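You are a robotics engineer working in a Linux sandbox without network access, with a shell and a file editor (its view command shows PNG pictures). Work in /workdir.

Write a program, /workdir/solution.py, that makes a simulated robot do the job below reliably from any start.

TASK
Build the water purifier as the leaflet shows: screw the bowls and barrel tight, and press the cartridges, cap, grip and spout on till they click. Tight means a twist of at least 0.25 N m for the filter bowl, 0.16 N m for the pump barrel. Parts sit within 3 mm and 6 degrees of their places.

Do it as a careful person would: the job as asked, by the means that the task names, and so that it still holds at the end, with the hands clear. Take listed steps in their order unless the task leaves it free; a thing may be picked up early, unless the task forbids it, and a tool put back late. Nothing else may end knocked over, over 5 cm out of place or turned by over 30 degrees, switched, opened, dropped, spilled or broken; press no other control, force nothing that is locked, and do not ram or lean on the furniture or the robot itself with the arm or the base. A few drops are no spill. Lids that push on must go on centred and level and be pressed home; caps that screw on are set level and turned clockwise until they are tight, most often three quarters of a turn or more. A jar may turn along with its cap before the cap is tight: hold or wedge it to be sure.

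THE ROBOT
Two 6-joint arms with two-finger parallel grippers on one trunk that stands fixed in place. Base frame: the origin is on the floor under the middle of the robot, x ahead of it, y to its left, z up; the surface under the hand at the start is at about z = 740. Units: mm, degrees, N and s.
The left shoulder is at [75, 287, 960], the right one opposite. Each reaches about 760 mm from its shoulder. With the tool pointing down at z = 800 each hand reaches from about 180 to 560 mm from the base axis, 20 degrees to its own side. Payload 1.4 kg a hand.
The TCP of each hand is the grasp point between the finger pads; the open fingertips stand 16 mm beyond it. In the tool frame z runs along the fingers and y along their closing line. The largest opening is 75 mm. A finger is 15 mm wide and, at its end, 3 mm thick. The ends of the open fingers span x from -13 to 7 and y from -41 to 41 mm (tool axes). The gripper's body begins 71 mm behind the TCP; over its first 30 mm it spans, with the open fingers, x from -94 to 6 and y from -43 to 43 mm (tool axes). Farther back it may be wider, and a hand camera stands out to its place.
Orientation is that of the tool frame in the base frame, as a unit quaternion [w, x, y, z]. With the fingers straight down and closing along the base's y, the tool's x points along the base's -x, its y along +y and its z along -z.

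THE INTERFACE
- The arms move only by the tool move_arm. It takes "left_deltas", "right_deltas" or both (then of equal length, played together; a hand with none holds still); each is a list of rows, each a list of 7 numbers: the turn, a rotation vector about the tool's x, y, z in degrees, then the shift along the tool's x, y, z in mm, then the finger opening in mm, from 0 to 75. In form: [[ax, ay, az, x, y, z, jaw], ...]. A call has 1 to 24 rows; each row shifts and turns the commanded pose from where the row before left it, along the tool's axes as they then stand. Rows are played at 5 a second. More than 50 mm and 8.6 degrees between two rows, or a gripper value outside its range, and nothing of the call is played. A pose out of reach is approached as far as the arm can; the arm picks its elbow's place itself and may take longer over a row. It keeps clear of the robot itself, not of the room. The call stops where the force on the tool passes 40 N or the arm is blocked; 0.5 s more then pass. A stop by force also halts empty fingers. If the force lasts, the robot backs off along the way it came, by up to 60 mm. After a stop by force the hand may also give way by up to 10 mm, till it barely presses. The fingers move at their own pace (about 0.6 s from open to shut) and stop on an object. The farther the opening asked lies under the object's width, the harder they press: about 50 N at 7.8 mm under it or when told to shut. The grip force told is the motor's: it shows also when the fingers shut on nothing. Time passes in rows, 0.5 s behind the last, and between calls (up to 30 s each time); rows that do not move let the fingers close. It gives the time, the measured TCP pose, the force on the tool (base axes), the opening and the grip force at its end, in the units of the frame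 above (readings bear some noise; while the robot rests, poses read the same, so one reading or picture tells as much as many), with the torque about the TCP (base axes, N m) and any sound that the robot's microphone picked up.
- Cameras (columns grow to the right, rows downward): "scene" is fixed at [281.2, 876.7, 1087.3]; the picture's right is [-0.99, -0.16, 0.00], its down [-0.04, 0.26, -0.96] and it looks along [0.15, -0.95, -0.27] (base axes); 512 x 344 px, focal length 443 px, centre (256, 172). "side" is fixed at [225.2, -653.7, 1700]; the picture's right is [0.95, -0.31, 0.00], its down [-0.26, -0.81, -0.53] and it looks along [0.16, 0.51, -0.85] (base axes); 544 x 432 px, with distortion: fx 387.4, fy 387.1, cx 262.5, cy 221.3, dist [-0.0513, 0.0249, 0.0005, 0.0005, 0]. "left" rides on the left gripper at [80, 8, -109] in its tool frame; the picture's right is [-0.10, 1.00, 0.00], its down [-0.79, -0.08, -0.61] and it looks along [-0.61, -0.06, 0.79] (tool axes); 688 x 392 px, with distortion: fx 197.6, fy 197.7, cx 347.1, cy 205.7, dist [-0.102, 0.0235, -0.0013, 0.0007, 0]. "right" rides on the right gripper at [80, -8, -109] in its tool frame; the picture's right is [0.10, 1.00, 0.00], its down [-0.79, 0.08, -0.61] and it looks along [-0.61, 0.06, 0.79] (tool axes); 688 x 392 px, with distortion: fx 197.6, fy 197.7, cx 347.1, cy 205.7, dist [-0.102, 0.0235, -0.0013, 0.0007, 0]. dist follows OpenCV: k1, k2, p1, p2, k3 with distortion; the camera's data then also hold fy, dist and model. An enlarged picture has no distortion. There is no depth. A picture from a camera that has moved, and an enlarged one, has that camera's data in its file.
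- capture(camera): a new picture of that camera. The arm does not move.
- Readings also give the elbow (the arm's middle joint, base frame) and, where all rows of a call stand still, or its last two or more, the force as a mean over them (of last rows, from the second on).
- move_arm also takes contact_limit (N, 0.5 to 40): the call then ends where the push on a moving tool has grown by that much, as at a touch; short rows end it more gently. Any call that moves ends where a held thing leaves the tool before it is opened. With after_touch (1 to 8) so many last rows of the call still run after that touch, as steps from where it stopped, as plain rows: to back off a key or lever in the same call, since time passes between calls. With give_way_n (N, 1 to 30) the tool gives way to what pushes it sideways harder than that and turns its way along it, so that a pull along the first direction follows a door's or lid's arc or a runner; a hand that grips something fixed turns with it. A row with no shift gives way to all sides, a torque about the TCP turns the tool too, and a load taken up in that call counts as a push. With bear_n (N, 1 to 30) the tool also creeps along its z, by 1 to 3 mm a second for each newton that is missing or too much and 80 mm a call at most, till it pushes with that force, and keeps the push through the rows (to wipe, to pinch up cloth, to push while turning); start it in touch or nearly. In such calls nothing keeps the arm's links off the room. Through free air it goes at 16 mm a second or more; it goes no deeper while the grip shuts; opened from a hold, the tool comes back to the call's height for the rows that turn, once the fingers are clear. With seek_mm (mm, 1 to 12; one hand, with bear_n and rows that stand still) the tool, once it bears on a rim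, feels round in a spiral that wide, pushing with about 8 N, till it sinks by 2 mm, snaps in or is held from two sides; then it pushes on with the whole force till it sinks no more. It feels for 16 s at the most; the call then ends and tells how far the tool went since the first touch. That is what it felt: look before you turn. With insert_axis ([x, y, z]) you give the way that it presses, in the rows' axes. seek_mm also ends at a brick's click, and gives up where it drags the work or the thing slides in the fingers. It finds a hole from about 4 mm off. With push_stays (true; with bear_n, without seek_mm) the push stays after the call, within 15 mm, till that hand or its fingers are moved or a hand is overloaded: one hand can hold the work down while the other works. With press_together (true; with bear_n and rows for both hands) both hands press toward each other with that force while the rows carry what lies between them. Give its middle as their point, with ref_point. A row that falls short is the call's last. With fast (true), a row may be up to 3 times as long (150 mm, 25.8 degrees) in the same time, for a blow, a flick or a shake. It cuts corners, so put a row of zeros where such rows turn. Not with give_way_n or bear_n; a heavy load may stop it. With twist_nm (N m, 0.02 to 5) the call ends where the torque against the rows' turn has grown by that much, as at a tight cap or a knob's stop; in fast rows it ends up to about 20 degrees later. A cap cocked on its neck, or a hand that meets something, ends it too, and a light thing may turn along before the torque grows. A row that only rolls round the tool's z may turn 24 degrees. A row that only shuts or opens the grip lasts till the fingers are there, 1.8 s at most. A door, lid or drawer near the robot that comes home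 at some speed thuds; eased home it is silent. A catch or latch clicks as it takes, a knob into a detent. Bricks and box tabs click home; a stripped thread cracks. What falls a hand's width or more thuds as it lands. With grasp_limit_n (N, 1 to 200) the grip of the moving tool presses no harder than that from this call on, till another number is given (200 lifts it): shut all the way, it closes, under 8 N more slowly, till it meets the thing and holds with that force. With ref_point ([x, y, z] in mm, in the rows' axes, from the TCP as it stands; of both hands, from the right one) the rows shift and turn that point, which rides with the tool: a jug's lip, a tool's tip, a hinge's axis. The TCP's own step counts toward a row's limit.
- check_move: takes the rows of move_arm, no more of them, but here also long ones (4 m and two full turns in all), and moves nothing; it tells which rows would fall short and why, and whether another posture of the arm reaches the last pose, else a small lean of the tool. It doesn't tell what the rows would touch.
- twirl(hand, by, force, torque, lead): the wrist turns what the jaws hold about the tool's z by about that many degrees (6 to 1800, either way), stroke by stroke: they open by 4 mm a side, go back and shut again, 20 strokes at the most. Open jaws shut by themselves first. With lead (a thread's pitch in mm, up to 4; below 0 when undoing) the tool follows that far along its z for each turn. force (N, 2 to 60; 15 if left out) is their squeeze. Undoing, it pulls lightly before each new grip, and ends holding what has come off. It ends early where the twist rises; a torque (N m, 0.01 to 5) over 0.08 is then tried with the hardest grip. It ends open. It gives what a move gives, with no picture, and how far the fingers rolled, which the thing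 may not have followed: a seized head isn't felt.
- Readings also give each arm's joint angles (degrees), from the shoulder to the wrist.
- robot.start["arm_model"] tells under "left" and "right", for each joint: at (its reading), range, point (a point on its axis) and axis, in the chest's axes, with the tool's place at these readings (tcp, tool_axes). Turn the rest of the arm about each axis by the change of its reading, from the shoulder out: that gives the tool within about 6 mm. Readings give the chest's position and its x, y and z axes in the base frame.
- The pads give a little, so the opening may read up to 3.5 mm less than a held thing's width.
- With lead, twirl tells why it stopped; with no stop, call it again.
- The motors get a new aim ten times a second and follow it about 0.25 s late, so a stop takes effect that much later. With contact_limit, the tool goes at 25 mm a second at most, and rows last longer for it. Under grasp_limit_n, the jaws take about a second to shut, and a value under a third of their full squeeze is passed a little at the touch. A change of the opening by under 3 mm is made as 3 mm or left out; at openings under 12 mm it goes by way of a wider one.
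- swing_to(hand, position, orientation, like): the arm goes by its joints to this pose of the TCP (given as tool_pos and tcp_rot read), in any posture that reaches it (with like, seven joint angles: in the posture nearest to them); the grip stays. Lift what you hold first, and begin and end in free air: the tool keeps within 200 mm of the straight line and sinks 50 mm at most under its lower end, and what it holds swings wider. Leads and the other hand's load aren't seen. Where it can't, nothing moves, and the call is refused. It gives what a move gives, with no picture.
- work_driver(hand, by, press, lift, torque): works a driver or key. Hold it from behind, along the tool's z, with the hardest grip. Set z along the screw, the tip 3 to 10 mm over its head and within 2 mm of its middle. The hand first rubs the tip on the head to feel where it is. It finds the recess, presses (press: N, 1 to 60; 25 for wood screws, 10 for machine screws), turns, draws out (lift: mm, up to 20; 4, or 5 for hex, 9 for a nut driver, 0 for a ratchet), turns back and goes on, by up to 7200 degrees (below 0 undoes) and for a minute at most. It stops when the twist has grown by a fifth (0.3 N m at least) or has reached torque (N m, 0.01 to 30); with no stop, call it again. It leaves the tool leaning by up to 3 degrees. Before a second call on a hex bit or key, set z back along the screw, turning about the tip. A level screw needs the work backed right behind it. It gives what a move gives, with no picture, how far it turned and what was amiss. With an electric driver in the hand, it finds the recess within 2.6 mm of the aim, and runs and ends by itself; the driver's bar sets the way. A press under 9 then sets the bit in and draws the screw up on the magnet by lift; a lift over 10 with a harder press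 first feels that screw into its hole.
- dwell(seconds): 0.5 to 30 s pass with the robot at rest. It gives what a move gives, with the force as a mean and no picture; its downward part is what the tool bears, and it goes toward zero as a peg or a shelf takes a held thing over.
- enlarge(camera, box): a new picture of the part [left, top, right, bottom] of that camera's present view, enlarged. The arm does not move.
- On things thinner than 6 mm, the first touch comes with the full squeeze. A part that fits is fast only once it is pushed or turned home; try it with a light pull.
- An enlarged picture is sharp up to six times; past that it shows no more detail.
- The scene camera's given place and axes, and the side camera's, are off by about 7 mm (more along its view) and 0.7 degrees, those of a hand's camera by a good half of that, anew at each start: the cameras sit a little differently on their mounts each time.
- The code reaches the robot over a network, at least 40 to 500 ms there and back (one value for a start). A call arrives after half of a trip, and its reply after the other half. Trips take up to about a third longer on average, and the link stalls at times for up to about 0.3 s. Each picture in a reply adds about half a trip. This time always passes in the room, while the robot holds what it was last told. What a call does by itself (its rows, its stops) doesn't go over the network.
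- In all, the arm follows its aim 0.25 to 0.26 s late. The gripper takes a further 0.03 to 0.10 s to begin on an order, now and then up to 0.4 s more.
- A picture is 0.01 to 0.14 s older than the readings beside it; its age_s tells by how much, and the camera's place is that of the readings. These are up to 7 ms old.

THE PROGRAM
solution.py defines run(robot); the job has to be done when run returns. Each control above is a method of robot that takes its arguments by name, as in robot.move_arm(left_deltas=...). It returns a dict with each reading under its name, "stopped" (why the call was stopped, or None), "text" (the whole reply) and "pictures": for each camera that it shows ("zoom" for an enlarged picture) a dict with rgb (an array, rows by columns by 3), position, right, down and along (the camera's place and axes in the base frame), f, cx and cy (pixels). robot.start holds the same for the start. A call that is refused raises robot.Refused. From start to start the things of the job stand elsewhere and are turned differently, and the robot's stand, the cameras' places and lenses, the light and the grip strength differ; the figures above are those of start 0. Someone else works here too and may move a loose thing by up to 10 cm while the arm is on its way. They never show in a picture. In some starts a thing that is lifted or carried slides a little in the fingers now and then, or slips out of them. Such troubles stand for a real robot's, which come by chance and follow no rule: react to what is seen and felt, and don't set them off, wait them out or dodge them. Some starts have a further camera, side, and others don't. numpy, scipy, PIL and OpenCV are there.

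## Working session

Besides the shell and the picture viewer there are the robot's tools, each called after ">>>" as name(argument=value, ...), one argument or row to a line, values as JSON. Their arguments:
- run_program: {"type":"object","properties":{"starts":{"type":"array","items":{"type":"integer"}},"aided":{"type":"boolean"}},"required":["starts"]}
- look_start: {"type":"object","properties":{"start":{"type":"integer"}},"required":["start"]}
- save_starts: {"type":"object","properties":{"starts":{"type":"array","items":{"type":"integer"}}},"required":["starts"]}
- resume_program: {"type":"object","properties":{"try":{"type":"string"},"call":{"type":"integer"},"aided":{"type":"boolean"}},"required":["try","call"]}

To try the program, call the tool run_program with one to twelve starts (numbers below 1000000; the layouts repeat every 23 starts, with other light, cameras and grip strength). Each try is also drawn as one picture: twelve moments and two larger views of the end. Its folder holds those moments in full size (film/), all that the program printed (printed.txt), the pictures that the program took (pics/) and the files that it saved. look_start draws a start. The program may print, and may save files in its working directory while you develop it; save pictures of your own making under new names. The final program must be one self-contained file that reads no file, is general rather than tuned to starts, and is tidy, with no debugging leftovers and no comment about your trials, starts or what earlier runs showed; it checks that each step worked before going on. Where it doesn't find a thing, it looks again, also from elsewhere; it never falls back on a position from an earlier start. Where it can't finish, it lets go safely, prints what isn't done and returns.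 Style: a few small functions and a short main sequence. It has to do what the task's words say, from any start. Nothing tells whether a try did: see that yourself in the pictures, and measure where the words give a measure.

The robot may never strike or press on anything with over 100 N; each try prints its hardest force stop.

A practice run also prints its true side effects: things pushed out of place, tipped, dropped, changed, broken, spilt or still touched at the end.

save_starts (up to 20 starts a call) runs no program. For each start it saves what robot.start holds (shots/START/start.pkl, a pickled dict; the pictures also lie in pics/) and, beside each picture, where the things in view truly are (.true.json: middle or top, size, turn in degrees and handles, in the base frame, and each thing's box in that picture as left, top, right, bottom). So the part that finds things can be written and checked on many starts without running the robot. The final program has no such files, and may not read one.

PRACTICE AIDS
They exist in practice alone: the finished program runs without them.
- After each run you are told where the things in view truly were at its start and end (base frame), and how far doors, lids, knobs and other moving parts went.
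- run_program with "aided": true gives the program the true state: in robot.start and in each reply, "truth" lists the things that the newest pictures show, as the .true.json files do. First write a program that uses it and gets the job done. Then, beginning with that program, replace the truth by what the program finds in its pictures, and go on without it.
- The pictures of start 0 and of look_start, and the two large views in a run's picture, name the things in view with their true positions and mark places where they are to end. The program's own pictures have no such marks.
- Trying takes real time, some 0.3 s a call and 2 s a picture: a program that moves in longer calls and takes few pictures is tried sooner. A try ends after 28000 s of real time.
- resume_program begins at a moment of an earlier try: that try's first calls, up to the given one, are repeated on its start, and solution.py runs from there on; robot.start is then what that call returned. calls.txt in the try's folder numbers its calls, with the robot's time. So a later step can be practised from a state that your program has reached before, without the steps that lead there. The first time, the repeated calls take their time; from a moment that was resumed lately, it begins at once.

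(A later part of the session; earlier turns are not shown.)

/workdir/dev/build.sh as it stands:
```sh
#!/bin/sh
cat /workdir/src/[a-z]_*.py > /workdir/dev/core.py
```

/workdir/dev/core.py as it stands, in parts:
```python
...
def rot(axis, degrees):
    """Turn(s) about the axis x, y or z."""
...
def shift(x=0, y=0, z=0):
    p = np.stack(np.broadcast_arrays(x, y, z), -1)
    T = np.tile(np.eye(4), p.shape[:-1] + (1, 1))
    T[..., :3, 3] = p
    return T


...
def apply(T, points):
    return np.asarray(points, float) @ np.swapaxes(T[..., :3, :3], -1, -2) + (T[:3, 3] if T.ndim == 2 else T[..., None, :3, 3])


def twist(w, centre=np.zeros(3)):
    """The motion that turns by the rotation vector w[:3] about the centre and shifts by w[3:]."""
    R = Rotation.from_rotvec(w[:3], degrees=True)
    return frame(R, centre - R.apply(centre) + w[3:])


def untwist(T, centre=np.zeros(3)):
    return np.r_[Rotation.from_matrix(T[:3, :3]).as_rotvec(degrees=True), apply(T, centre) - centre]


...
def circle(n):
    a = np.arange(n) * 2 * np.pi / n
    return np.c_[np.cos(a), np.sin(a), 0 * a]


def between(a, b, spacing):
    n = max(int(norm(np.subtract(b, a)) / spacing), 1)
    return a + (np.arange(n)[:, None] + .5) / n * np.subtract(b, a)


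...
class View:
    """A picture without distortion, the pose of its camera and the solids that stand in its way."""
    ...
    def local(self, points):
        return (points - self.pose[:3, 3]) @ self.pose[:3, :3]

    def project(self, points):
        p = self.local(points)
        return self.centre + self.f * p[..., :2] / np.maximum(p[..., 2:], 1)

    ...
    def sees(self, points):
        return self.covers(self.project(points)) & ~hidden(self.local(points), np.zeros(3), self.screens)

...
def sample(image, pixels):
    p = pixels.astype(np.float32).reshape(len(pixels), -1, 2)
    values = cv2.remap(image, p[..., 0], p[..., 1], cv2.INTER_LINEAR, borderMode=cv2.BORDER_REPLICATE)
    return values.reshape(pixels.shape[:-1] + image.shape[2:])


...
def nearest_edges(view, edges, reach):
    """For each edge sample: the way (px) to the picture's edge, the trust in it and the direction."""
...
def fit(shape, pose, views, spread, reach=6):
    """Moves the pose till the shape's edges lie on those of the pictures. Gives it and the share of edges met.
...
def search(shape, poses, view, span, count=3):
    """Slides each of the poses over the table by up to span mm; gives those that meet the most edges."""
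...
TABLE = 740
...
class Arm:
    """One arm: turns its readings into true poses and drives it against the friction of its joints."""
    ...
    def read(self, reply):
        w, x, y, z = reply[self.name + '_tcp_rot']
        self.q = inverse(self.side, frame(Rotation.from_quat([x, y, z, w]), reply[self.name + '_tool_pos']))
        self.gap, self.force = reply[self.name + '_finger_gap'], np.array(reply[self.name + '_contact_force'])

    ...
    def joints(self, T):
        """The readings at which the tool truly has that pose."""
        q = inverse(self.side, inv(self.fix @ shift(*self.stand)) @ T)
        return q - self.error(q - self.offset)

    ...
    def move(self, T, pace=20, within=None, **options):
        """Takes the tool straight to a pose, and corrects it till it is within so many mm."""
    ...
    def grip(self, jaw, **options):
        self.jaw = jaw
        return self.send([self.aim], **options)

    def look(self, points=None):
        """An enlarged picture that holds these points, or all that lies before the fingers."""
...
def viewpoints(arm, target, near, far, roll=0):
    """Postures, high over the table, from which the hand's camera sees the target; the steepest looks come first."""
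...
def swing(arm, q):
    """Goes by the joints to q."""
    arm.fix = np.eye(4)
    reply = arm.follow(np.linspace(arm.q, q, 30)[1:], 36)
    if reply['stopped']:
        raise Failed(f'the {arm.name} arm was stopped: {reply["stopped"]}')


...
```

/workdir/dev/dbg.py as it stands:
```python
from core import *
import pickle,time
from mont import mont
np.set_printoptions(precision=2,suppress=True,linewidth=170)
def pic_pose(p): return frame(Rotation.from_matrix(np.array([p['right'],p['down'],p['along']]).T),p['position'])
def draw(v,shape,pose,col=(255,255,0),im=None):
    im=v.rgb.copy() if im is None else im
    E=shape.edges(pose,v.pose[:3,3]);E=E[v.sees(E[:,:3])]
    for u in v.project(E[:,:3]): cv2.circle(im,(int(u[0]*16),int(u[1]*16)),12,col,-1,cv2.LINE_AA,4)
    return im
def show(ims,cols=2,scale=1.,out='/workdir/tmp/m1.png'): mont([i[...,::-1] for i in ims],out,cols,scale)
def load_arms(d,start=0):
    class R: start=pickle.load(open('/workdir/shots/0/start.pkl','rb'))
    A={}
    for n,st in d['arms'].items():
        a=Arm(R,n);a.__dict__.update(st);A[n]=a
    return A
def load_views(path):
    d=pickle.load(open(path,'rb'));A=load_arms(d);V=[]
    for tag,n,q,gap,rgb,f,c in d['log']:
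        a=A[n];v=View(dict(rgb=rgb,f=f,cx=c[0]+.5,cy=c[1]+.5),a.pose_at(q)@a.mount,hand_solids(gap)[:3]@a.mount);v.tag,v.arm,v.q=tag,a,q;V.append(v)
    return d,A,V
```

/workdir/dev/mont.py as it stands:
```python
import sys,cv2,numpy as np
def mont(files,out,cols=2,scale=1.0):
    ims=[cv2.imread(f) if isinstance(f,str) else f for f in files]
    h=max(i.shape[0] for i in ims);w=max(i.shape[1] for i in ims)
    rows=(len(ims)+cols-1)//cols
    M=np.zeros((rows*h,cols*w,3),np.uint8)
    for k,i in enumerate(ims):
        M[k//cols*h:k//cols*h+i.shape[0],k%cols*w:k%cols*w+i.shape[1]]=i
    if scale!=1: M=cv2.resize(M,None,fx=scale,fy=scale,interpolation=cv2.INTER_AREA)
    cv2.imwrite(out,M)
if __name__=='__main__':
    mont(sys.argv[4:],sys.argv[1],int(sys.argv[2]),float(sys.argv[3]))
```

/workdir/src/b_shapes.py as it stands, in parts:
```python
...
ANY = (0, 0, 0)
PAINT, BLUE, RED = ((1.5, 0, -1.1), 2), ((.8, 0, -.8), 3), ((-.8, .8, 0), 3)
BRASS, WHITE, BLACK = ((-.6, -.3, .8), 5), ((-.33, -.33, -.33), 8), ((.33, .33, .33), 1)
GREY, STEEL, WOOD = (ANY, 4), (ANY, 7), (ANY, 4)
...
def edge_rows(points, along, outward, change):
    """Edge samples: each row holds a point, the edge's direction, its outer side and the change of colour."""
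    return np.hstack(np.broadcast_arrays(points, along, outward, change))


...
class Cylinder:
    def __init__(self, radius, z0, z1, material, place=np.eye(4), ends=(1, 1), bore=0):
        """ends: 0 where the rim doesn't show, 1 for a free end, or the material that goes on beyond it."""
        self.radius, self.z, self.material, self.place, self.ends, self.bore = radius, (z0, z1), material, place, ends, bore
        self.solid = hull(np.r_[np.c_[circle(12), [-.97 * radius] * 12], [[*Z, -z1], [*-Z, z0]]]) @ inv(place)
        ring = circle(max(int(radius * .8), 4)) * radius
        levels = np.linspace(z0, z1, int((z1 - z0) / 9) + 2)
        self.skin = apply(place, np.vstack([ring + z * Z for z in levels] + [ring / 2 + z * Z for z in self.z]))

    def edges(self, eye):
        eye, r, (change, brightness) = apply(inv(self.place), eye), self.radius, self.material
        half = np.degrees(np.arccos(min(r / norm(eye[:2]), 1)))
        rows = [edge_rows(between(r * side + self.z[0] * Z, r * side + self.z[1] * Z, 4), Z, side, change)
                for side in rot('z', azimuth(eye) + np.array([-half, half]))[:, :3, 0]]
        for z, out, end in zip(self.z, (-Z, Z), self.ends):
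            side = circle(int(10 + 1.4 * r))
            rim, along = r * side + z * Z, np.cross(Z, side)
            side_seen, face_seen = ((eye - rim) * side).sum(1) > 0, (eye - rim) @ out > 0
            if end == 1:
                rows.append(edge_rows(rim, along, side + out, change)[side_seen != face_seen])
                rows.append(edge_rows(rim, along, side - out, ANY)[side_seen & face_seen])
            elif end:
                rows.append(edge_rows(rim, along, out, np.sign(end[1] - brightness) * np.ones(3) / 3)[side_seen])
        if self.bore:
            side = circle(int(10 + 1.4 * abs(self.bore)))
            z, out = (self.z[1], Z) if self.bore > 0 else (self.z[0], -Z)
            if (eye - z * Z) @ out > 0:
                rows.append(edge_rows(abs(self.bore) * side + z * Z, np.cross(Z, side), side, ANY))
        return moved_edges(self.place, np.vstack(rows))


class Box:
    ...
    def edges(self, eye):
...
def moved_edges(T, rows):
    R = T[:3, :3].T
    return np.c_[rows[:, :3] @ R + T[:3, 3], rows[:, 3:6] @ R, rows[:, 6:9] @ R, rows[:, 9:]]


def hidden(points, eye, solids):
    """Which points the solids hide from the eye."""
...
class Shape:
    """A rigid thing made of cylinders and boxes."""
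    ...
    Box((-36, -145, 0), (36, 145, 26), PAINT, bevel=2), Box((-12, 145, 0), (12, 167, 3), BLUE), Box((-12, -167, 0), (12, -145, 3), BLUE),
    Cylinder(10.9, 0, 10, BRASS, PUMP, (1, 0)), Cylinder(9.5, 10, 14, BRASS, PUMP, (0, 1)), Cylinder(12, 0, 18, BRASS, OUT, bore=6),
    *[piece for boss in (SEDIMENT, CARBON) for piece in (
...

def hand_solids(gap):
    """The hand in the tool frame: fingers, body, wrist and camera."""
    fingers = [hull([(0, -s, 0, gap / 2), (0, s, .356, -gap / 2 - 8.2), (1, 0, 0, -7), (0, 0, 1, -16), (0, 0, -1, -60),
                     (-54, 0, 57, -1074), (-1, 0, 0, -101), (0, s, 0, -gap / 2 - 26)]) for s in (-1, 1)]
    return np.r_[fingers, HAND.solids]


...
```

View /workdir/tmp/m1.png

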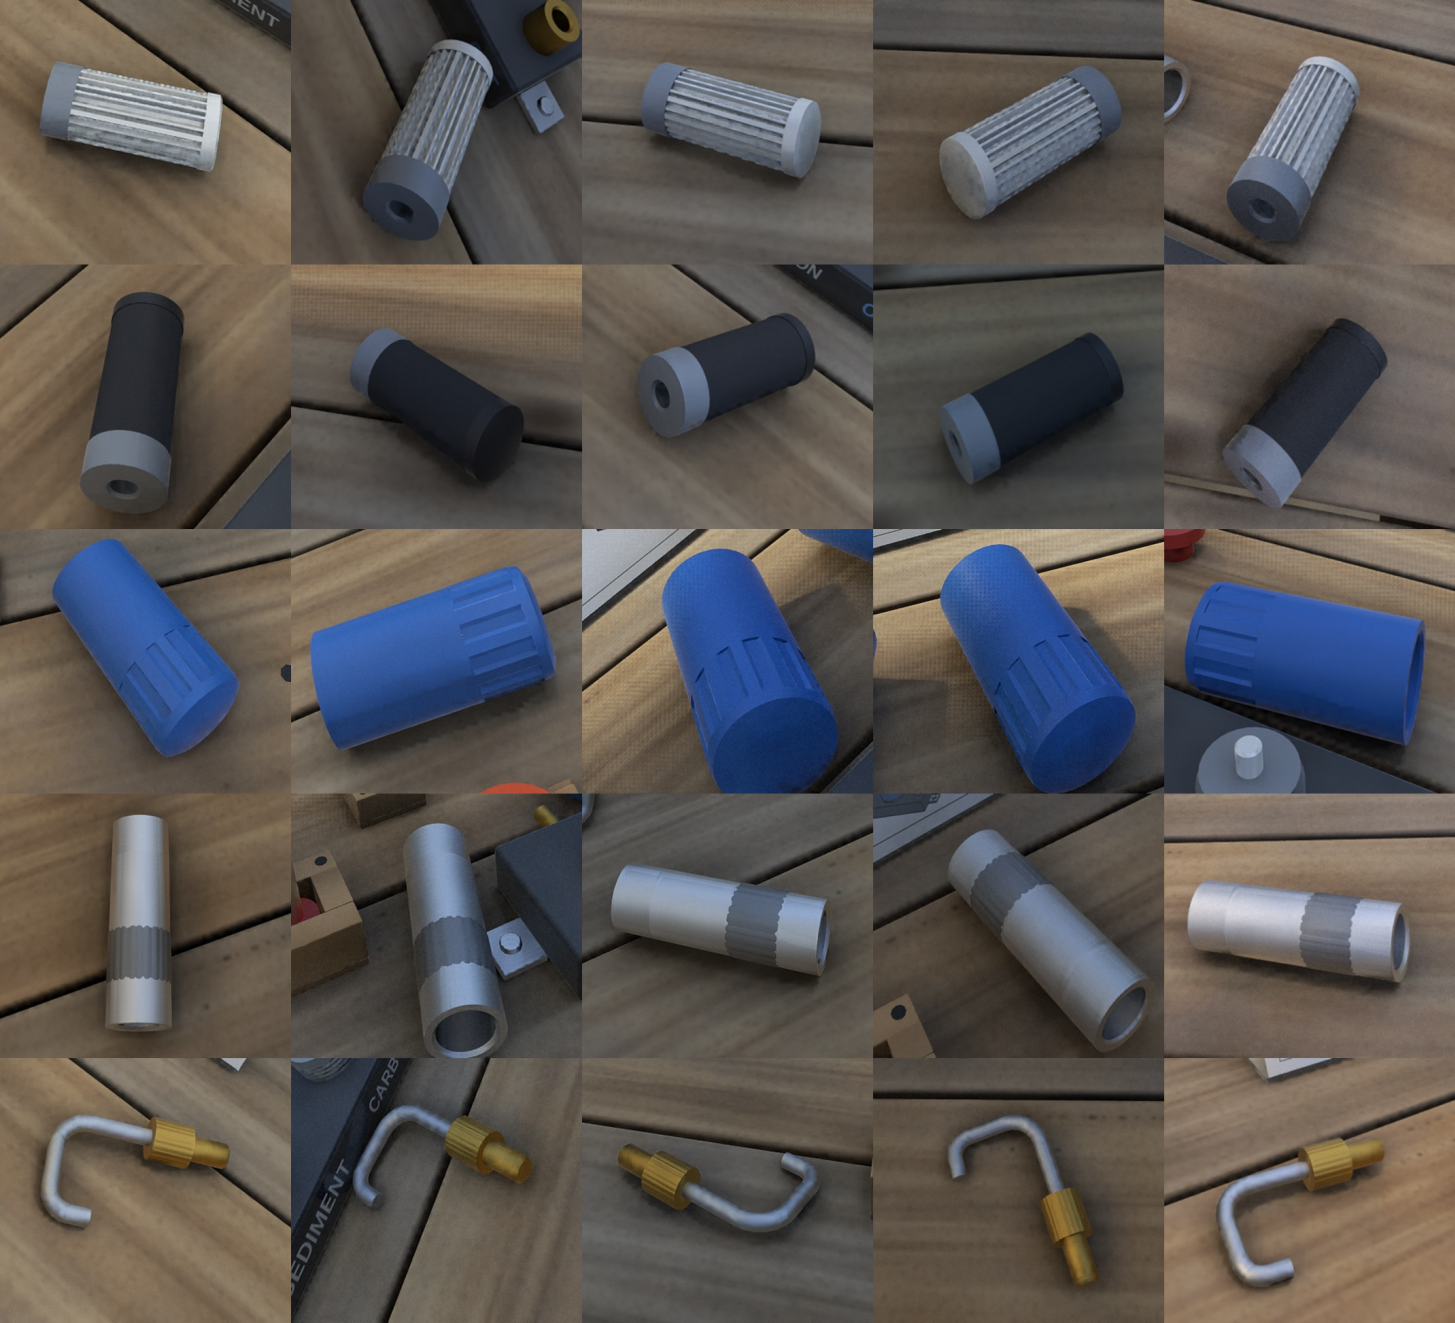

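View /workdir/tmp/m2.png

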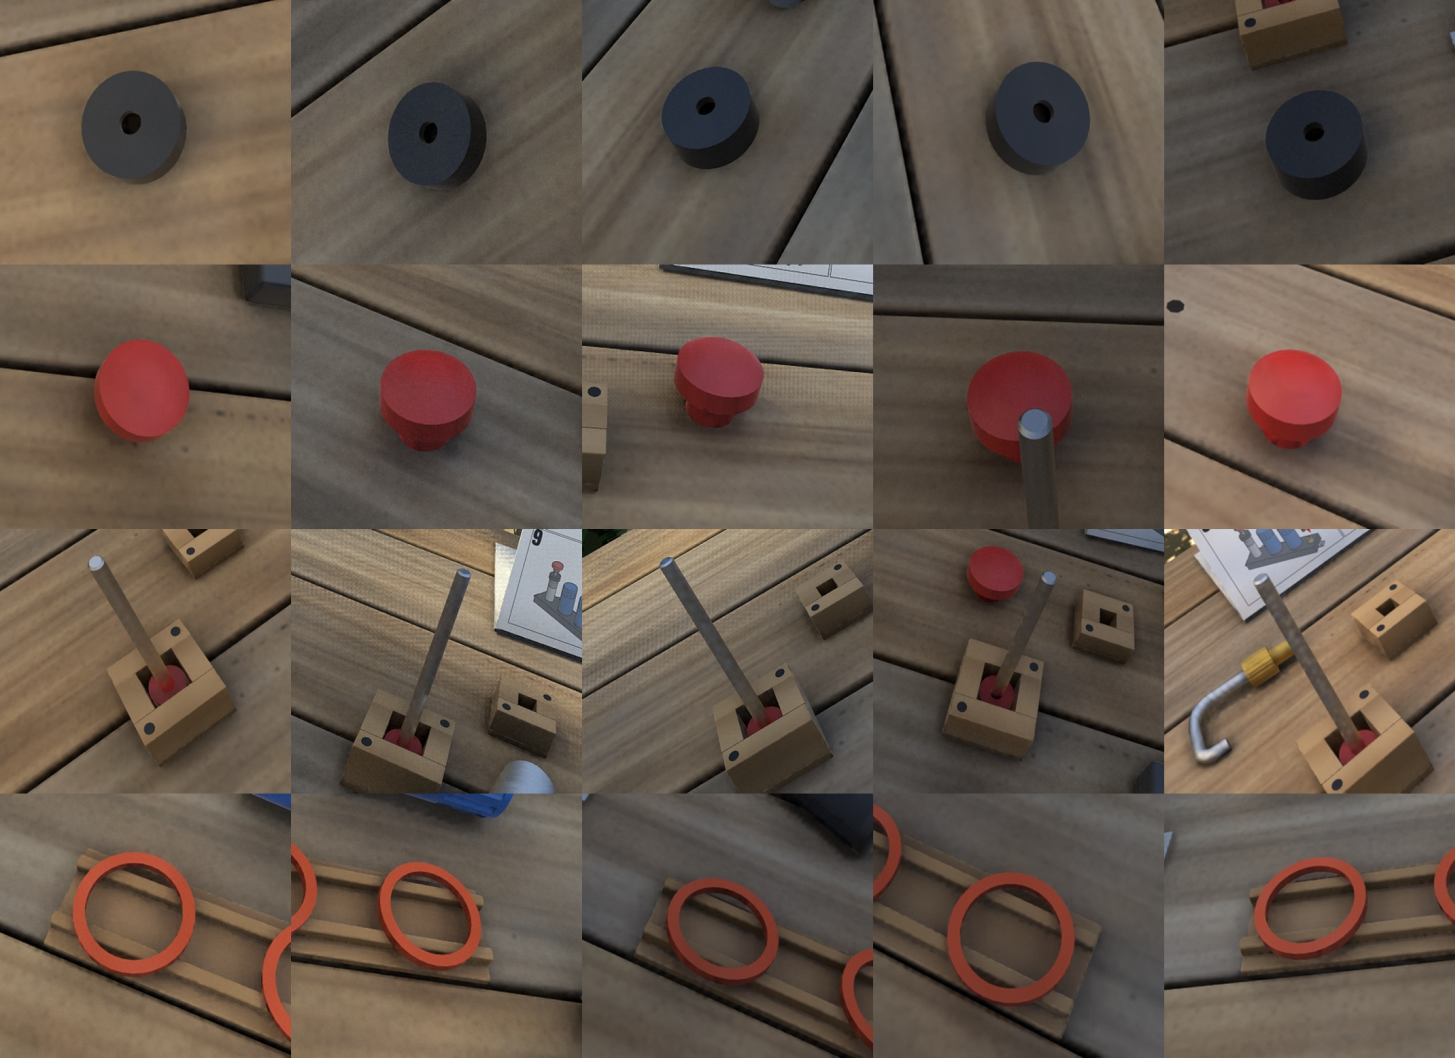

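```bash
cd /workdir; python3 - <<'E'
s=open('/workdir/src/b_shapes.py').read()
a=s.index("        if self.bore:");b=s.index("        return moved_edges(self.place")
s=s[:a]+s[b:]
s=s.replace("for z, out, end in zip(self.z, (-Z, Z), self.ends):","for z, out, end, bore in zip(self.z, (-Z, Z), self.ends, self.bores):")
s=s.replace("""np.ones(3) / 3)[side_seen])
""","""np.ones(3) / 3)[side_seen])
            if bore:
                rows.append(edge_rows(bore * side + z * Z, along, -side, ANY)[face_seen][::1 + (bore < r / 2)])
""")
s=s.replace("ends=(1, 1), bore=0):","ends=(1, 1), bores=(0, 0)):").replace("self.ends, self.bore = radius, (z0, z1), material, place, ends, bore","self.ends, self.bores = radius, (z0, z1), material, place, ends, bores").replace("OUT, bore=6)","OUT, bores=(0, 6))")
s=s.replace("def hand_solids","""def tube(radius, path, material):
    \"\"\"Cylinders along a path of (x, z) points.\"\"\"
    return [Cylinder(radius, 0, np.hypot(c - a, d - b), material, shift(a, 0, b) @ rot('y', np.degrees(np.arctan2(c - a, d - b))),
                     (0, int((c, d) == path[-1]))) for (a, b), (c, d) in zip(path, path[1:])]


def hand_solids""")
open('/workdir/src/b_shapes.py','w').write(s)
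E
dev/build.sh; cat > dev/geofit.py <<'E'
from dbg import *
I=np.eye(4)
def geofit(make,g,free,obs,spread,its=(4,3,2,2,1.5,1.3,1.3)):
    """obs: list of [view,pose]; refines params and per-view poses"""
    g=dict(g);P=np.diag(1/np.square(spread,dtype=float));starts=[o[1] for o in obs]
    for reach in its:
        S=make(**g);Ss=[make(**{**g,k:g[k]+1e-4}) for k in free];Hg=np.eye(len(free))*.3;bg=np.zeros(len(free));st=[];sc=[]
        for (v,pose),p0 in zip(obs,starts):
            eye=apply(inv(pose),v.pose[:3,3])
            raw=lambda s:np.vstack([p.edges(eye) for p in s.pieces])
            R=raw(S);E=moved_edges(pose,R);ok=~hidden(R[:,:3],eye,S.solids)&v.sees(E[:,:3]);E=E[ok]
            d,w,n=nearest_edges(v,E,reach);U=v.project(E[:,:3]);c=apply(pose,S.middle);p=v.local(E[:,:3])
            pull=v.f/p[:,2:]*np.c_[n,-(n*p[:,:2]).sum(1)/p[:,2]]@v.pose[:3,:3].T;J=np.c_[np.radians(np.cross(E[:,:3]-c,pull)),pull]
            K=[]
            for s in Ss:
                R2=raw(s);K.append(((v.project(apply(pose,R2[ok,:3]))-U)*n).sum(1)/1e-4 if len(R2)==len(R) else 0*d)
            K=np.array(K).T.reshape(len(d),-1);K[abs(K)>100]=0;sc.append((w*(abs(d)<1.3)).mean());w=w/(1+(2*d/reach)**2)**2/reach
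            A=inv(J.T*w@J+P);B=J.T*w@K;b=J.T*w@d+P@untwist(p0@inv(pose),c)
            Hg+=K.T*w@K-B.T@A@B;bg+=K.T*w@d-B.T@A@b;st.append((A,B,b,c))
        x=np.linalg.solve(Hg,bg)
        for k,dx in zip(free,x): g[k]+=dx
        for o,(A,B,b,c) in zip(obs,st): o[1]=twist(A@(b-B@x),c)@o[1]
    print(round(np.mean(sc),2),{k:round(float(g[k]),2) for k in free})
    return g
E
cat > tmp/t4.py <<'E'
import sys; sys.path.insert(0,'/workdir/dev')
from geofit import *
C=Cylinder
def cart(M): return lambda r,rb,a,b,h,rt: Shape(C(r,0,a,GREY,I,(1,M),(h,0)),C(rb,a,b,M,I,(0,0)),C(rt,b,80,M,I,(0,1)))
def spout(rs,a,rk,b,rt,z1,c,top,x1,c2,tip):
    arc=lambda x,z,r,a0:[(x+r*np.cos(t),z+r*np.sin(t)) for t in np.radians(a0-np.arange(4)*30)]
    return Shape(C(rs,0,a,BRASS,I,(1,0)),C(rk,a,b,BRASS),*tube(rt,[(0,b)]+arc(c,top-c,c,180)+arc(x1-c2,top-c2,c2,90)+[(x1,tip)],STEEL))
M={'sediment cartridge':(cart(WHITE),dict(r=16.5,rb=16,a=14,b=74,h=6,rt=16.5),16.5),
'carbon cartridge':(cart(BLACK),dict(r=16.5,rb=16,a=14,b=74,h=6,rt=16.5),16.5),
'filter bowl':(lambda r,a,r2,b,h,r3:Shape(C(r,0,a,BLUE,I,(1,0),(h,0)),C(r2,a,b,BLUE,I,(0,1)),C(r3,b,108,BLUE,I,(0,1))),dict(r=27,a=70,r2=26.5,b=103,h=23,r3=20),27),
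'pump barrel':(lambda r,a,b,h0,h1,rk:Shape(C(r,0,a,STEEL,I,(1,GREY),(h0,0)),C(rk,a,b,GREY,I,(0,0)),C(r,b,100,STEEL,I,(GREY,1),(0,h1))),dict(r=16,a=60,b=82,h0=12.5,h1=12.5,rk=16),16),
'purifier spout':(spout,dict(rs=5.7,a=17,rk=10,b=36,rt=4,z1=0,c=14,top=86,x1=45,c2=12,tip=64),9),
'barrel cap':(lambda h,z:Shape(C(21,0,z,BLACK,bores=(0,h))),dict(h=4.3,z=15),0),
'pump grip':(lambda r,a,b:Shape(C(r,0,a,RED,I,(1,0)),C(21,a,b,RED)),dict(r=11,a=17,b=28),0),
'bowl seal':(lambda h,z:Shape(C(26.5,0,z,RED,bores=(0,h))),dict(h=21.5,z=4),-10),
'pump piston':(lambda r:Shape(C(r,30,125,STEEL,I,(0,1))),dict(r=3.7),-4)}
VV=[v for s in(0,1,2,3,5,10) for v in load_views(f'runs/011_start{s}/log.pkl')[2] if isinstance(v.tag,tuple)]
ims=[]
for name,(make,g,r) in M.items():
    S=make(**g);obs=[]
    for v in VV:
        if v.tag[0]!=name: continue
        c=v.tag[1]
        if r>0: P=shift(c[0],c[1],r)@rot('z',np.arange(0,360,10))@rot('x',-90)@rot('z',180-7*('spout' in name))@shift(*-S.middle*[1,0,1])
        else: P=[shift(c[0],c[1],-r)]
        p,m=max((fit(S,p,[v],[2,2,8,10,10,2],8) for p in search(S,P,v,16)),key=lambda f:f[1]);obs.append([v,p,m])
    print(name,np.array([o[2] for o in obs]));obs=[o[:2] for o in obs if o[2]>.3]
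    g=geofit(make,g,[k for k in g if k!='z1'],obs,[2,2,8,10,10,2]);S=make(**g)
    print('   z',np.mean([o[1][2] for o in obs],0),np.std([o[1][2] for o in obs],0))
    ims+=[draw(v,S,p)[::-1,130:558][:,::-1] for v,p in obs[3:6:2]]
show(ims,6,.6)
E
python3 tmp/t4.py
```

```text
sediment cartridge [0.74 0.8  0.74 0.72 0.73 0.86 0.83 0.82 0.64 0.6  0.64 0.67]
0.77 {'r': 16.49, 'rb': 16.11, 'a': 13.99, 'b': 74.0, 'h': 6.51, 'rt': 16.51}
   z [ 0.    1.   -0.   15.41] [0.   0.   0.01 1.43]
carbon cartridge [0.7  0.71 0.58 0.69 0.63 0.72 0.54 0.64 0.72 0.67 0.56 0.64]
0.8 {'r': 16.64, 'rb': 16.08, 'a': 13.29, 'b': 74.0, 'h': 6.54, 'rt': 16.33}
   z [ 0.    1.   -0.   13.91] [0.   0.   0.01 1.74]
filter bowl [0.65 0.61 0.69 0.66 0.58 0.61 0.54 0.63 0.67 0.68 0.53 0.57 0.66 0.69 0.59 0.62 0.79 0.76 0.67 0.65 0.5  0.56 0.7  0.57]
0.71 {'r': 26.98, 'a': 70.0, 'r2': 26.85, 'b': 103.95, 'h': 22.51, 'r3': 19.82}
   z [ 0.    1.   -0.01 27.11] [0.   0.   0.01 1.15]
pump barrel [0.63 0.61 0.67 0.54 0.67 0.63 0.66 0.68 0.71 0.65 0.6  0.68]
0.72 {'r': 16.0, 'a': 58.45, 'b': 81.8, 'h0': 12.57, 'h1': 12.95, 'rk': 16.31}
   z [-0.    1.    0.   15.98] [0.   0.   0.01 0.92]
purifier spout [0.52 0.51 0.55 0.53 0.51 0.47 0.45 0.45 0.47 0.51 0.41 0.47]
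0.54 {'rs': 5.84, 'a': 16.67, 'rk': 9.83, 'b': 36.63, 'rt': 3.88, 'c': 14.93, 'top': 86.1, 'x1': 45.11, 'c2': 12.04, 'tip': 64.01}
   z [-0.14  0.99  0.   10.79] [0.03 0.   0.03 1.97]
barrel cap [0.82 0.88 0.73 0.83 0.81 0.88 0.84 0.88 0.77 0.8  0.74 0.81 0.81 0.81]
0.81 {'h': 4.52, 'z': 15.05}
   z [-0.01  0.    1.   -0.38] [0.   0.01 0.   1.11]
pump grip [0.88 0.69 0.74 0.68 0.63 0.53 0.58 0.51 0.82 0.68 0.69 0.59]
0.83 {'r': 12.04, 'a': 16.04, 'b': 26.11}
   z [-0.01  0.    1.   -2.26] [0.   0.   0.   1.01]
bowl seal [0.9  0.94 0.85 0.94 0.8  0.91 0.72 0.9  0.86 0.93 0.87 0.9  0.69 0.84 0.64 0.8  0.75 0.87 0.63 0.76 0.68 0.86 0.71 0.86]
0.91 {'h': 21.11, 'z': 3.83}
   z [-0.01 -0.    1.    9.69] [0.   0.   0.   0.69]
pump piston [0.51 0.66 0.78 0.88 0.8  0.86 0.55 0.74 0.87 0.84 0.72 0.73]
0.84 {'r': 3.91}
   z [-0.    0.    1.    4.79] [0.01 0.   0.   0.25]
```

View /workdir/tmp/m1.png

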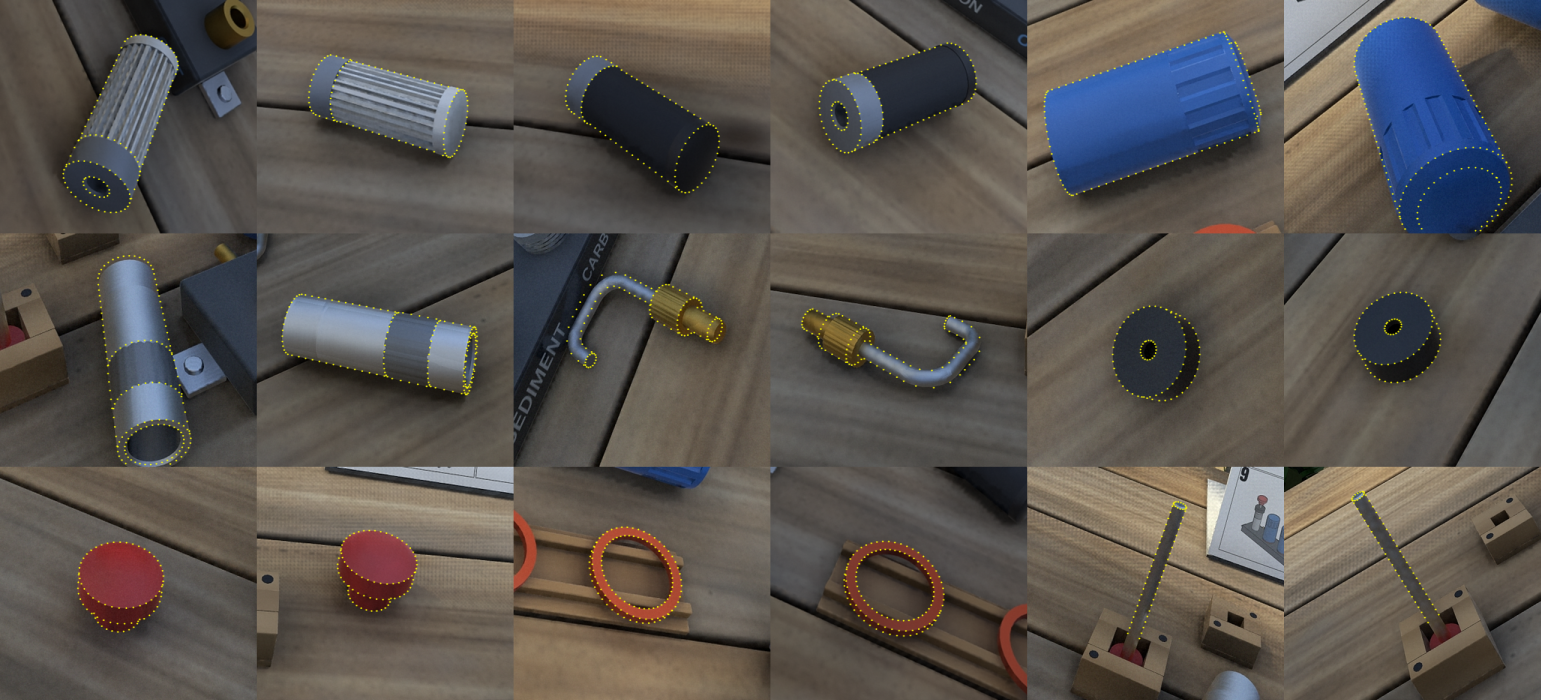

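```bash
cd /workdir; cat >> dev/dbg.py <<'E'
def plane(v,T,x0,x1,y0,y1,s=4,grid=10):
    xs,ys=np.arange(x0,x1,1/s),np.arange(y1,y0,-1/s);G=np.stack(np.meshgrid(xs,ys,[0]),-1)[:,:,0]
    im=sample(v.rgb,v.project(G@T[:3,:3].T+T[:3,3])).copy()
    for x in range(int(np.ceil(x0/grid))*grid,x1,grid):
        for y in range(int(np.ceil(y0/grid))*grid,y1,grid): cv2.circle(im,(int((x-x0)*s),int((y1-y)*s)),3 if x==y==0 else 1,(0,255,0),-1)
    return im
E
cat > tmp/t5.py <<'E'
exec(open('tmp/t4.py').read().split('ims=[]')[0])
S=spout(**M['purifier spout'][1]);ims=[]
vs=[v for v in VV if 'spout' in v.tag[0]]
for v in vs[0:12:4]:
    c=v.tag[1];P=shift(c[0],c[1],10)@rot('z',np.arange(0,360,10))@rot('x',-90)@rot('z',173)@shift(*-S.middle*[1,0,1])
    p,m=max((fit(S,p,[v],[.5,.5,8,10,10,.5],8) for p in search(S,P,v,16)),key=lambda f:f[1])
    p,m=fit(Shape(*S.pieces[:3]),p,[v],[.3,.3,2,3,3,.3],3)
    ims.append(plane(v,p@rot('x',90),-20,70,-5,100))
vs=[v for v in VV if 'piston' in v.tag[0]]
for v,z in((vs[0],28),(vs[6],28),(vs[6],20)): c=v.tag[1];ims.append(plane(v,shift(c[0],c[1],z),-35,115,-100,40,3))
vs=[v for v in VV if 'seal' in v.tag[0]]
for v,z in((vs[0],10),(vs[2],2)): c=v.tag[1];ims.append(plane(v,shift(c[0],c[1],z),-45,45,-55,55))
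show(ims,4,.8)
E
python3 tmp/t5.py
```

```text
(no output)
```

View /workdir/tmp/m1.png

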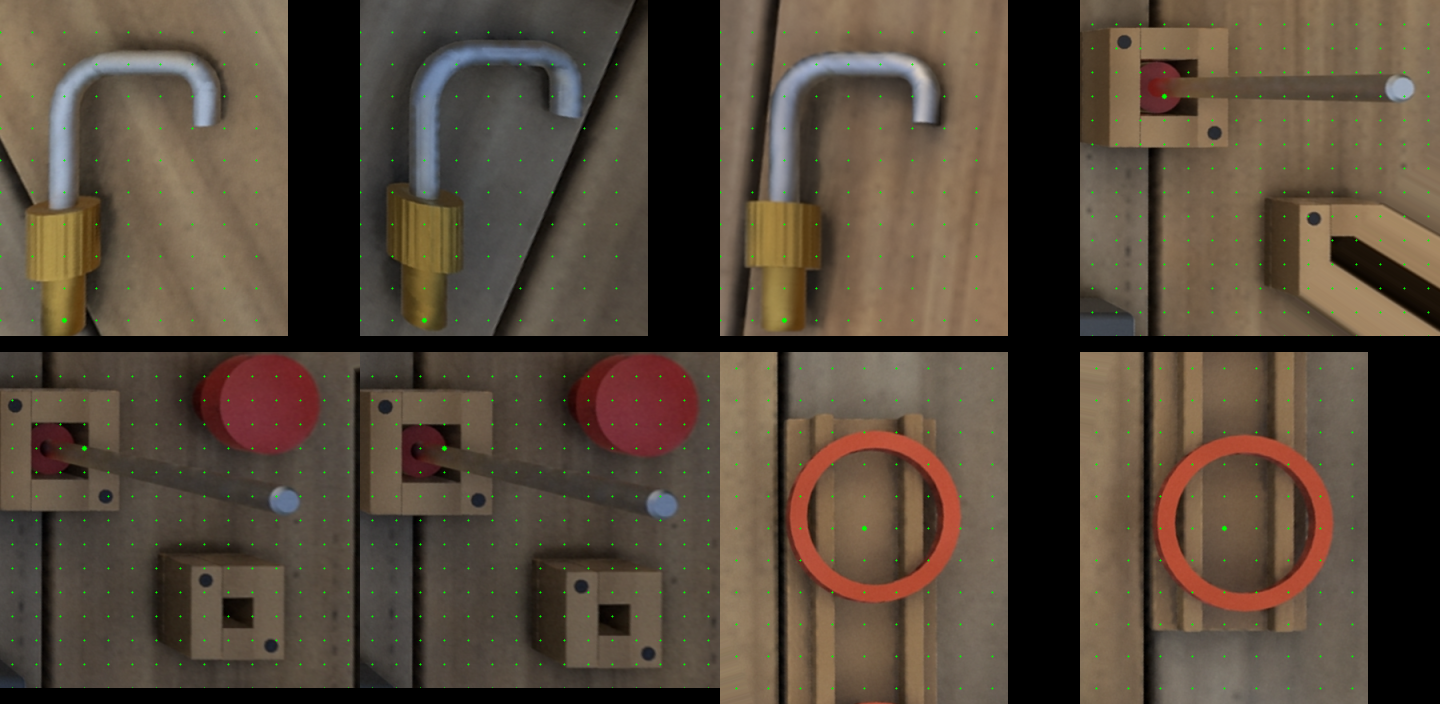

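```bash
cd /workdir; cat > solution.py <<'E'
import sys,time; sys.path.insert(0,'/workdir/dev')
from dbg import *
def run(robot):
    arms=[Arm(robot,n) for n in('left','right')];log=[]
    for a in arms:
        swing(a,viewpoints(a,a.stand+[400,330*a.side,TABLE],400,460)[0])
        for jaw in(75,40,12,0):
            r=a.grip(jaw);a.grip(jaw)
            v=a.look(apply(a.pose,[[0,s*(jaw/2+15),z] for s in(-1,1) for z in(25,-25)]))
            log.append((a.name,a.gap,a.told_mount,v.rgb,v.f,v.centre))
        a.grip(75)
    print(list(robot.enlarge(camera='left',box=[0,0,300,200]).keys()))
    # how near may the two hands come, and what happens to the aim after a stop
    L,R=arms
    for a in arms: a.stand=np.array([0,0,-740.])
    def T(a,d,z): return shift(380,a.side*d,z)@rot('z',-90*a.side)@rot('y',115)
    for a in arms: swing(a,a.joints(T(a,120,200)))
    L.move(T(L,0,170),within=2)
    for d in(80,40,20,0):
        r=R.move(T(R,d,230),within=2);print(d,untwist(inv(T(R,d,230))@R.pose),R.force,r['stopped'],r['text'][:r['text'].find('time')][:200])
    robot.capture(camera='side')
    pickle.dump(log,open('log.pkl','wb'))
E
```

```text
(no output)
```

>>> run_program(
  starts=[0,1,5,10],
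)

```text
start 0: the program ran to its end; ended at 48 s after 47 calls; force stops 0; side effects: none; picture: runs/012_start0/film.png
truly, at the start (base frame, mm): bowl seal middle [450.0, -288.0, 752.0], turned -90.0 degrees; bowl seal middle [450.0, -372.0, 752.0], turned -90.0 degrees; pump piston middle [560.0, 210.0, 806.0], turned -90.0 degrees; sediment cartridge middle [383.0, -9.0, 756.0], turned -63.0 degrees; carbon cartridge middle [615.0, 27.0, 756.0], turned -49.0 degrees; filter bowl middle [381.0, -492.0, 767.0], turned 25.0 degrees; filter bowl middle [543.0, -371.0, 767.0], turned 85.0 degrees; pump barrel middle [302.0, 174.0, 756.0], turned -18.0 degrees; barrel cap middle [380.0, 353.0, 747.0], turned 163.0 degrees; pump grip middle [415.0, 178.0, 755.0], turned -10.0 degrees; purifier spout middle [672.0, -201.0, 747.0], turned -150.0 degrees
truly, at the end (base frame, mm): bowl seal middle [450.0, -288.0, 752.0], turned -90.0 degrees; bowl seal middle [450.0, -372.0, 752.0], turned -90.0 degrees; pump piston middle [560.0, 210.0, 806.0], turned -90.0 degrees; sediment cartridge middle [383.0, -9.0, 756.0], turned -63.0 degrees; carbon cartridge middle [615.0, 27.0, 756.0], turned -49.0 degrees; filter bowl middle [381.0, -492.0, 767.0], turned 25.0 degrees; filter bowl middle [543.0, -371.0, 767.0], turned 85.0 degrees; pump barrel middle [302.0, 174.0, 756.0], turned -18.0 degrees; barrel cap middle [380.0, 353.0, 747.0], turned 163.0 degrees; pump grip middle [415.0, 178.0, 755.0], turned -10.0 degrees; purifier spout middle [672.0, -201.0, 747.0], turned -150.0 degrees
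['stopped', 'text', '1.74 times; it has an f, cx and cy of its own', 'pictures']
80 [-0.32  0.    0.11 -0.83  0.1   0.6 ] [-2.2 -0.1 -0.1] None 
40 [-0.09 -0.04 -0.14 -0.17 -0.7   0.36] [-0.4 -1.7  1.1] None 
20 [ 0.3   0.07 -0.29  0.38 -1.    0.84] [ 0.2  0.9 -1.8] None 
0 [ 0.71  0.95  0.22  5.64 -2.   -1.45] [  2.6 -11.2   0. ] None

start 1: the program ran to its end; ended at 45 s after 44 calls; force stops 0; side effects: none; picture: runs/012_start1/film.png
truly, at the start (base frame, mm): bowl seal middle [450.0, -188.0, 752.0], turned -90.0 degrees; bowl seal middle [450.0, -272.0, 752.0], turned -90.0 degrees; pump piston middle [560.0, 310.0, 806.0], turned -90.0 degrees; sediment cartridge middle [422.0, -71.0, 756.0], turned 31.0 degrees; carbon cartridge middle [568.0, -220.0, 756.0], turned -117.0 degrees; filter bowl middle [622.0, 120.0, 767.0], turned -17.0 degrees; filter bowl middle [630.0, 9.0, 767.0], turned 8.0 degrees; pump barrel middle [521.0, 251.0, 756.0], turned -17.0 degrees; barrel cap middle [369.0, 370.0, 747.0], turned -33.0 degrees; pump grip middle [512.0, 403.0, 755.0], turned 12.0 degrees; purifier spout middle [426.0, 53.0, 747.0], turned 78.0 degrees
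truly, at the end (base frame, mm): bowl seal middle [450.0, -188.0, 752.0], turned -90.0 degrees; bowl seal middle [450.0, -272.0, 752.0], turned -90.0 degrees; pump piston middle [560.0, 310.0, 806.0], turned -90.0 degrees; sediment cartridge middle [422.0, -71.0, 756.0], turned 31.0 degrees; carbon cartridge middle [568.0, -220.0, 756.0], turned -117.0 degrees; filter bowl middle [622.0, 120.0, 767.0], turned -17.0 degrees; filter bowl middle [630.0, 9.0, 767.0], turned 8.0 degrees; pump barrel middle [521.0, 251.0, 756.0], turned -17.0 degrees; barrel cap middle [369.0, 370.0, 747.0], turned -33.0 degrees; pump grip middle [512.0, 403.0, 755.0], turned 12.0 degrees; purifier spout middle [426.0, 53.0, 747.0], turned 78.0 degrees
['stopped', 'text', '1.74 times; it has an f, cx and cy of its own', 'pictures']
80 [ 0.03 -0.11 -0.4  -0.3  -1.5   0.63] [ 0.5 -1.1  0.7] None 
40 [ 0.07 -0.11 -0.04 -1.12 -1.1  -0.19] [-0.4 -0.1  0.3] None 
20 [-0.11 -0.15 -0.02 -0.56  0.1   0.73] [-0.2 -0.1 -0.9] None 
0 [-0.09 -0.22  0.16 -0.96 -1.1  -0.78] [-3.1 -0.5  0.9] None

start 5: the program ran to its end; ended at 68 s after 46 calls; force stops 0; side effects: none; picture: runs/012_start5/film.png
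truly, at the start (base frame, mm): bowl seal middle [450.0, -338.0, 752.0], turned -90.0 degrees; bowl seal middle [450.0, -422.0, 752.0], turned -90.0 degrees; pump piston middle [560.0, 160.0, 806.0], turned -90.0 degrees; sediment cartridge middle [617.0, -194.0, 756.0], turned 6.0 degrees; carbon cartridge middle [322.0, -473.0, 756.0], turned -34.0 degrees; filter bowl middle [651.0, -330.0, 767.0], turned -155.0 degrees; filter bowl middle [520.0, -407.0, 767.0], turned -119.0 degrees; pump barrel middle [627.0, -66.0, 756.0], turned 81.0 degrees; barrel cap middle [424.0, -63.0, 747.0], turned 99.0 degrees; pump grip middle [455.0, 377.0, 755.0], turned 132.0 degrees; purifier spout middle [673.0, 195.0, 747.0], turned 173.0 degrees
truly, at the end (base frame, mm): bowl seal middle [450.0, -338.0, 752.0], turned -90.0 degrees; bowl seal middle [450.0, -422.0, 752.0], turned -90.0 degrees; pump piston middle [560.0, 160.0, 806.0], turned -90.0 degrees; sediment cartridge middle [617.0, -194.0, 756.0], turned 6.0 degrees; carbon cartridge middle [322.0, -473.0, 756.0], turned -34.0 degrees; filter bowl middle [651.0, -330.0, 767.0], turned -155.0 degrees; filter bowl middle [520.0, -407.0, 767.0], turned -119.0 degrees; pump barrel middle [627.0, -66.0, 756.0], turned 81.0 degrees; barrel cap middle [424.0, -63.0, 747.0], turned 99.0 degrees; pump grip middle [455.0, 377.0, 755.0], turned 132.0 degrees; purifier spout middle [673.0, 195.0, 747.0], turned 173.0 degrees
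['stopped', 'text', '1.74 times; it has an f, cx and cy of its own', 'pictures']
80 [-0.01  0.    0.29  0.11  0.1  -0.72] [-1.4  0.4 -0.9] None 
40 [-0.5   0.18  0.12  1.29  1.4  -0.39] [-2.4 -1.7  0. ] None 
20 [ 0.09  0.   -0.16 -1.17 -1.   -0.1 ] [-2.  -1.   0.6] None 
0 [ 0.79 -0.07 -0.41 -0.46 -3.3  -0.43] [-0.3 -4.  -0.5] None

start 10: the program ran to its end; ended at 47 s after 42 calls; force stops 0; side effects: none; picture: runs/012_start10/film.png
truly, at the start (base frame, mm): bowl seal middle [450.0, -388.0, 752.0], turned -90.0 degrees; bowl seal middle [450.0, -472.0, 752.0], turned -90.0 degrees; pump piston middle [560.0, 110.0, 806.0], turned -90.0 degrees; sediment cartridge middle [443.0, -284.0, 757.0], turned -151.0 degrees; carbon cartridge middle [695.0, -203.0, 756.0], turned -69.0 degrees; filter bowl middle [697.0, -58.0, 767.0], turned 90.0 degrees; filter bowl middle [287.0, -362.0, 767.0], turned 11.0 degrees; pump barrel middle [598.0, -16.0, 756.0], turned 12.0 degrees; barrel cap middle [396.0, 55.0, 747.0], turned 13.0 degrees; pump grip middle [526.0, 284.0, 755.0], turned 149.0 degrees; purifier spout middle [258.0, 62.0, 747.0], turned -139.0 degrees
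truly, at the end (base frame, mm): bowl seal middle [450.0, -388.0, 752.0], turned -90.0 degrees; bowl seal middle [450.0, -472.0, 752.0], turned -90.0 degrees; pump piston middle [560.0, 110.0, 806.0], turned -90.0 degrees; sediment cartridge middle [443.0, -284.0, 757.0], turned -151.0 degrees; carbon cartridge middle [695.0, -203.0, 756.0], turned -69.0 degrees; filter bowl middle [697.0, -58.0, 767.0], turned 90.0 degrees; filter bowl middle [287.0, -362.0, 767.0], turned 11.0 degrees; pump barrel middle [598.0, -16.0, 756.0], turned 12.0 degrees; barrel cap middle [396.0, 55.0, 747.0], turned 13.0 degrees; pump grip middle [526.0, 284.0, 755.0], turned 149.0 degrees; purifier spout middle [258.0, 62.0, 747.0], turned -139.0 degrees
['stopped', 'text', '1.74 times; it has an f, cx and cy of its own', 'pictures']
80 [ 0.1  -0.4  -0.45 -1.66  0.6  -0.22] [ 2.  -0.7 -1.3] None 
40 [-0.05  0.32  0.22 -0.05 -0.1  -0.36] [-3.2 -1.4  0.5] None 
20 [ 0.17  0.07 -0.78 -0.84 -1.5   0.38] [-2.7 -2.2 -0.8] None 
0 [ 0.29  0.25  0.01  1.41 -1.5  -0.66] [-0.4 -7.5  1.7] None
```

```bash
cd /workdir; cat > tmp/t6.py <<'E'
import sys; sys.path.insert(0,'/workdir/dev')
from dbg import *
ims=[]
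for s in(0,10):
    d=pickle.load(open(f'runs/011_start{s}/log.pkl','rb'))
    for n,gap,M,rgb,f,c in pickle.load(open(f'runs/012_start{s}/log.pkl','rb'))[:4][::(1 if s==0 else 2)]:
        v=View(dict(rgb=rgb,f=f,cx=c[0]+.5,cy=c[1]+.5),d['arms'][n]['mount'],None);im=(255*(rgb/255.)**.6).astype(np.uint8)
        for k in(-1,1):
            for P,col in(([(-3,gap/2,16),(-30,gap/2,-9.6)],(255,255,0)),([(7,gap/2,16),(7,gap/2,-30)],(0,255,0)),([(7,gap/2+2.5,16),(7,gap/2+18.9,-30)],(255,0,0))):
                for u in v.project(between(*np.array(P)*[1,k,1],3)): cv2.circle(im,tuple(u.astype(int)),1,col,-1)
        ims.append(im)
show(ims,2)
E
python3 tmp/t6.py
```

```text
(no output)
```

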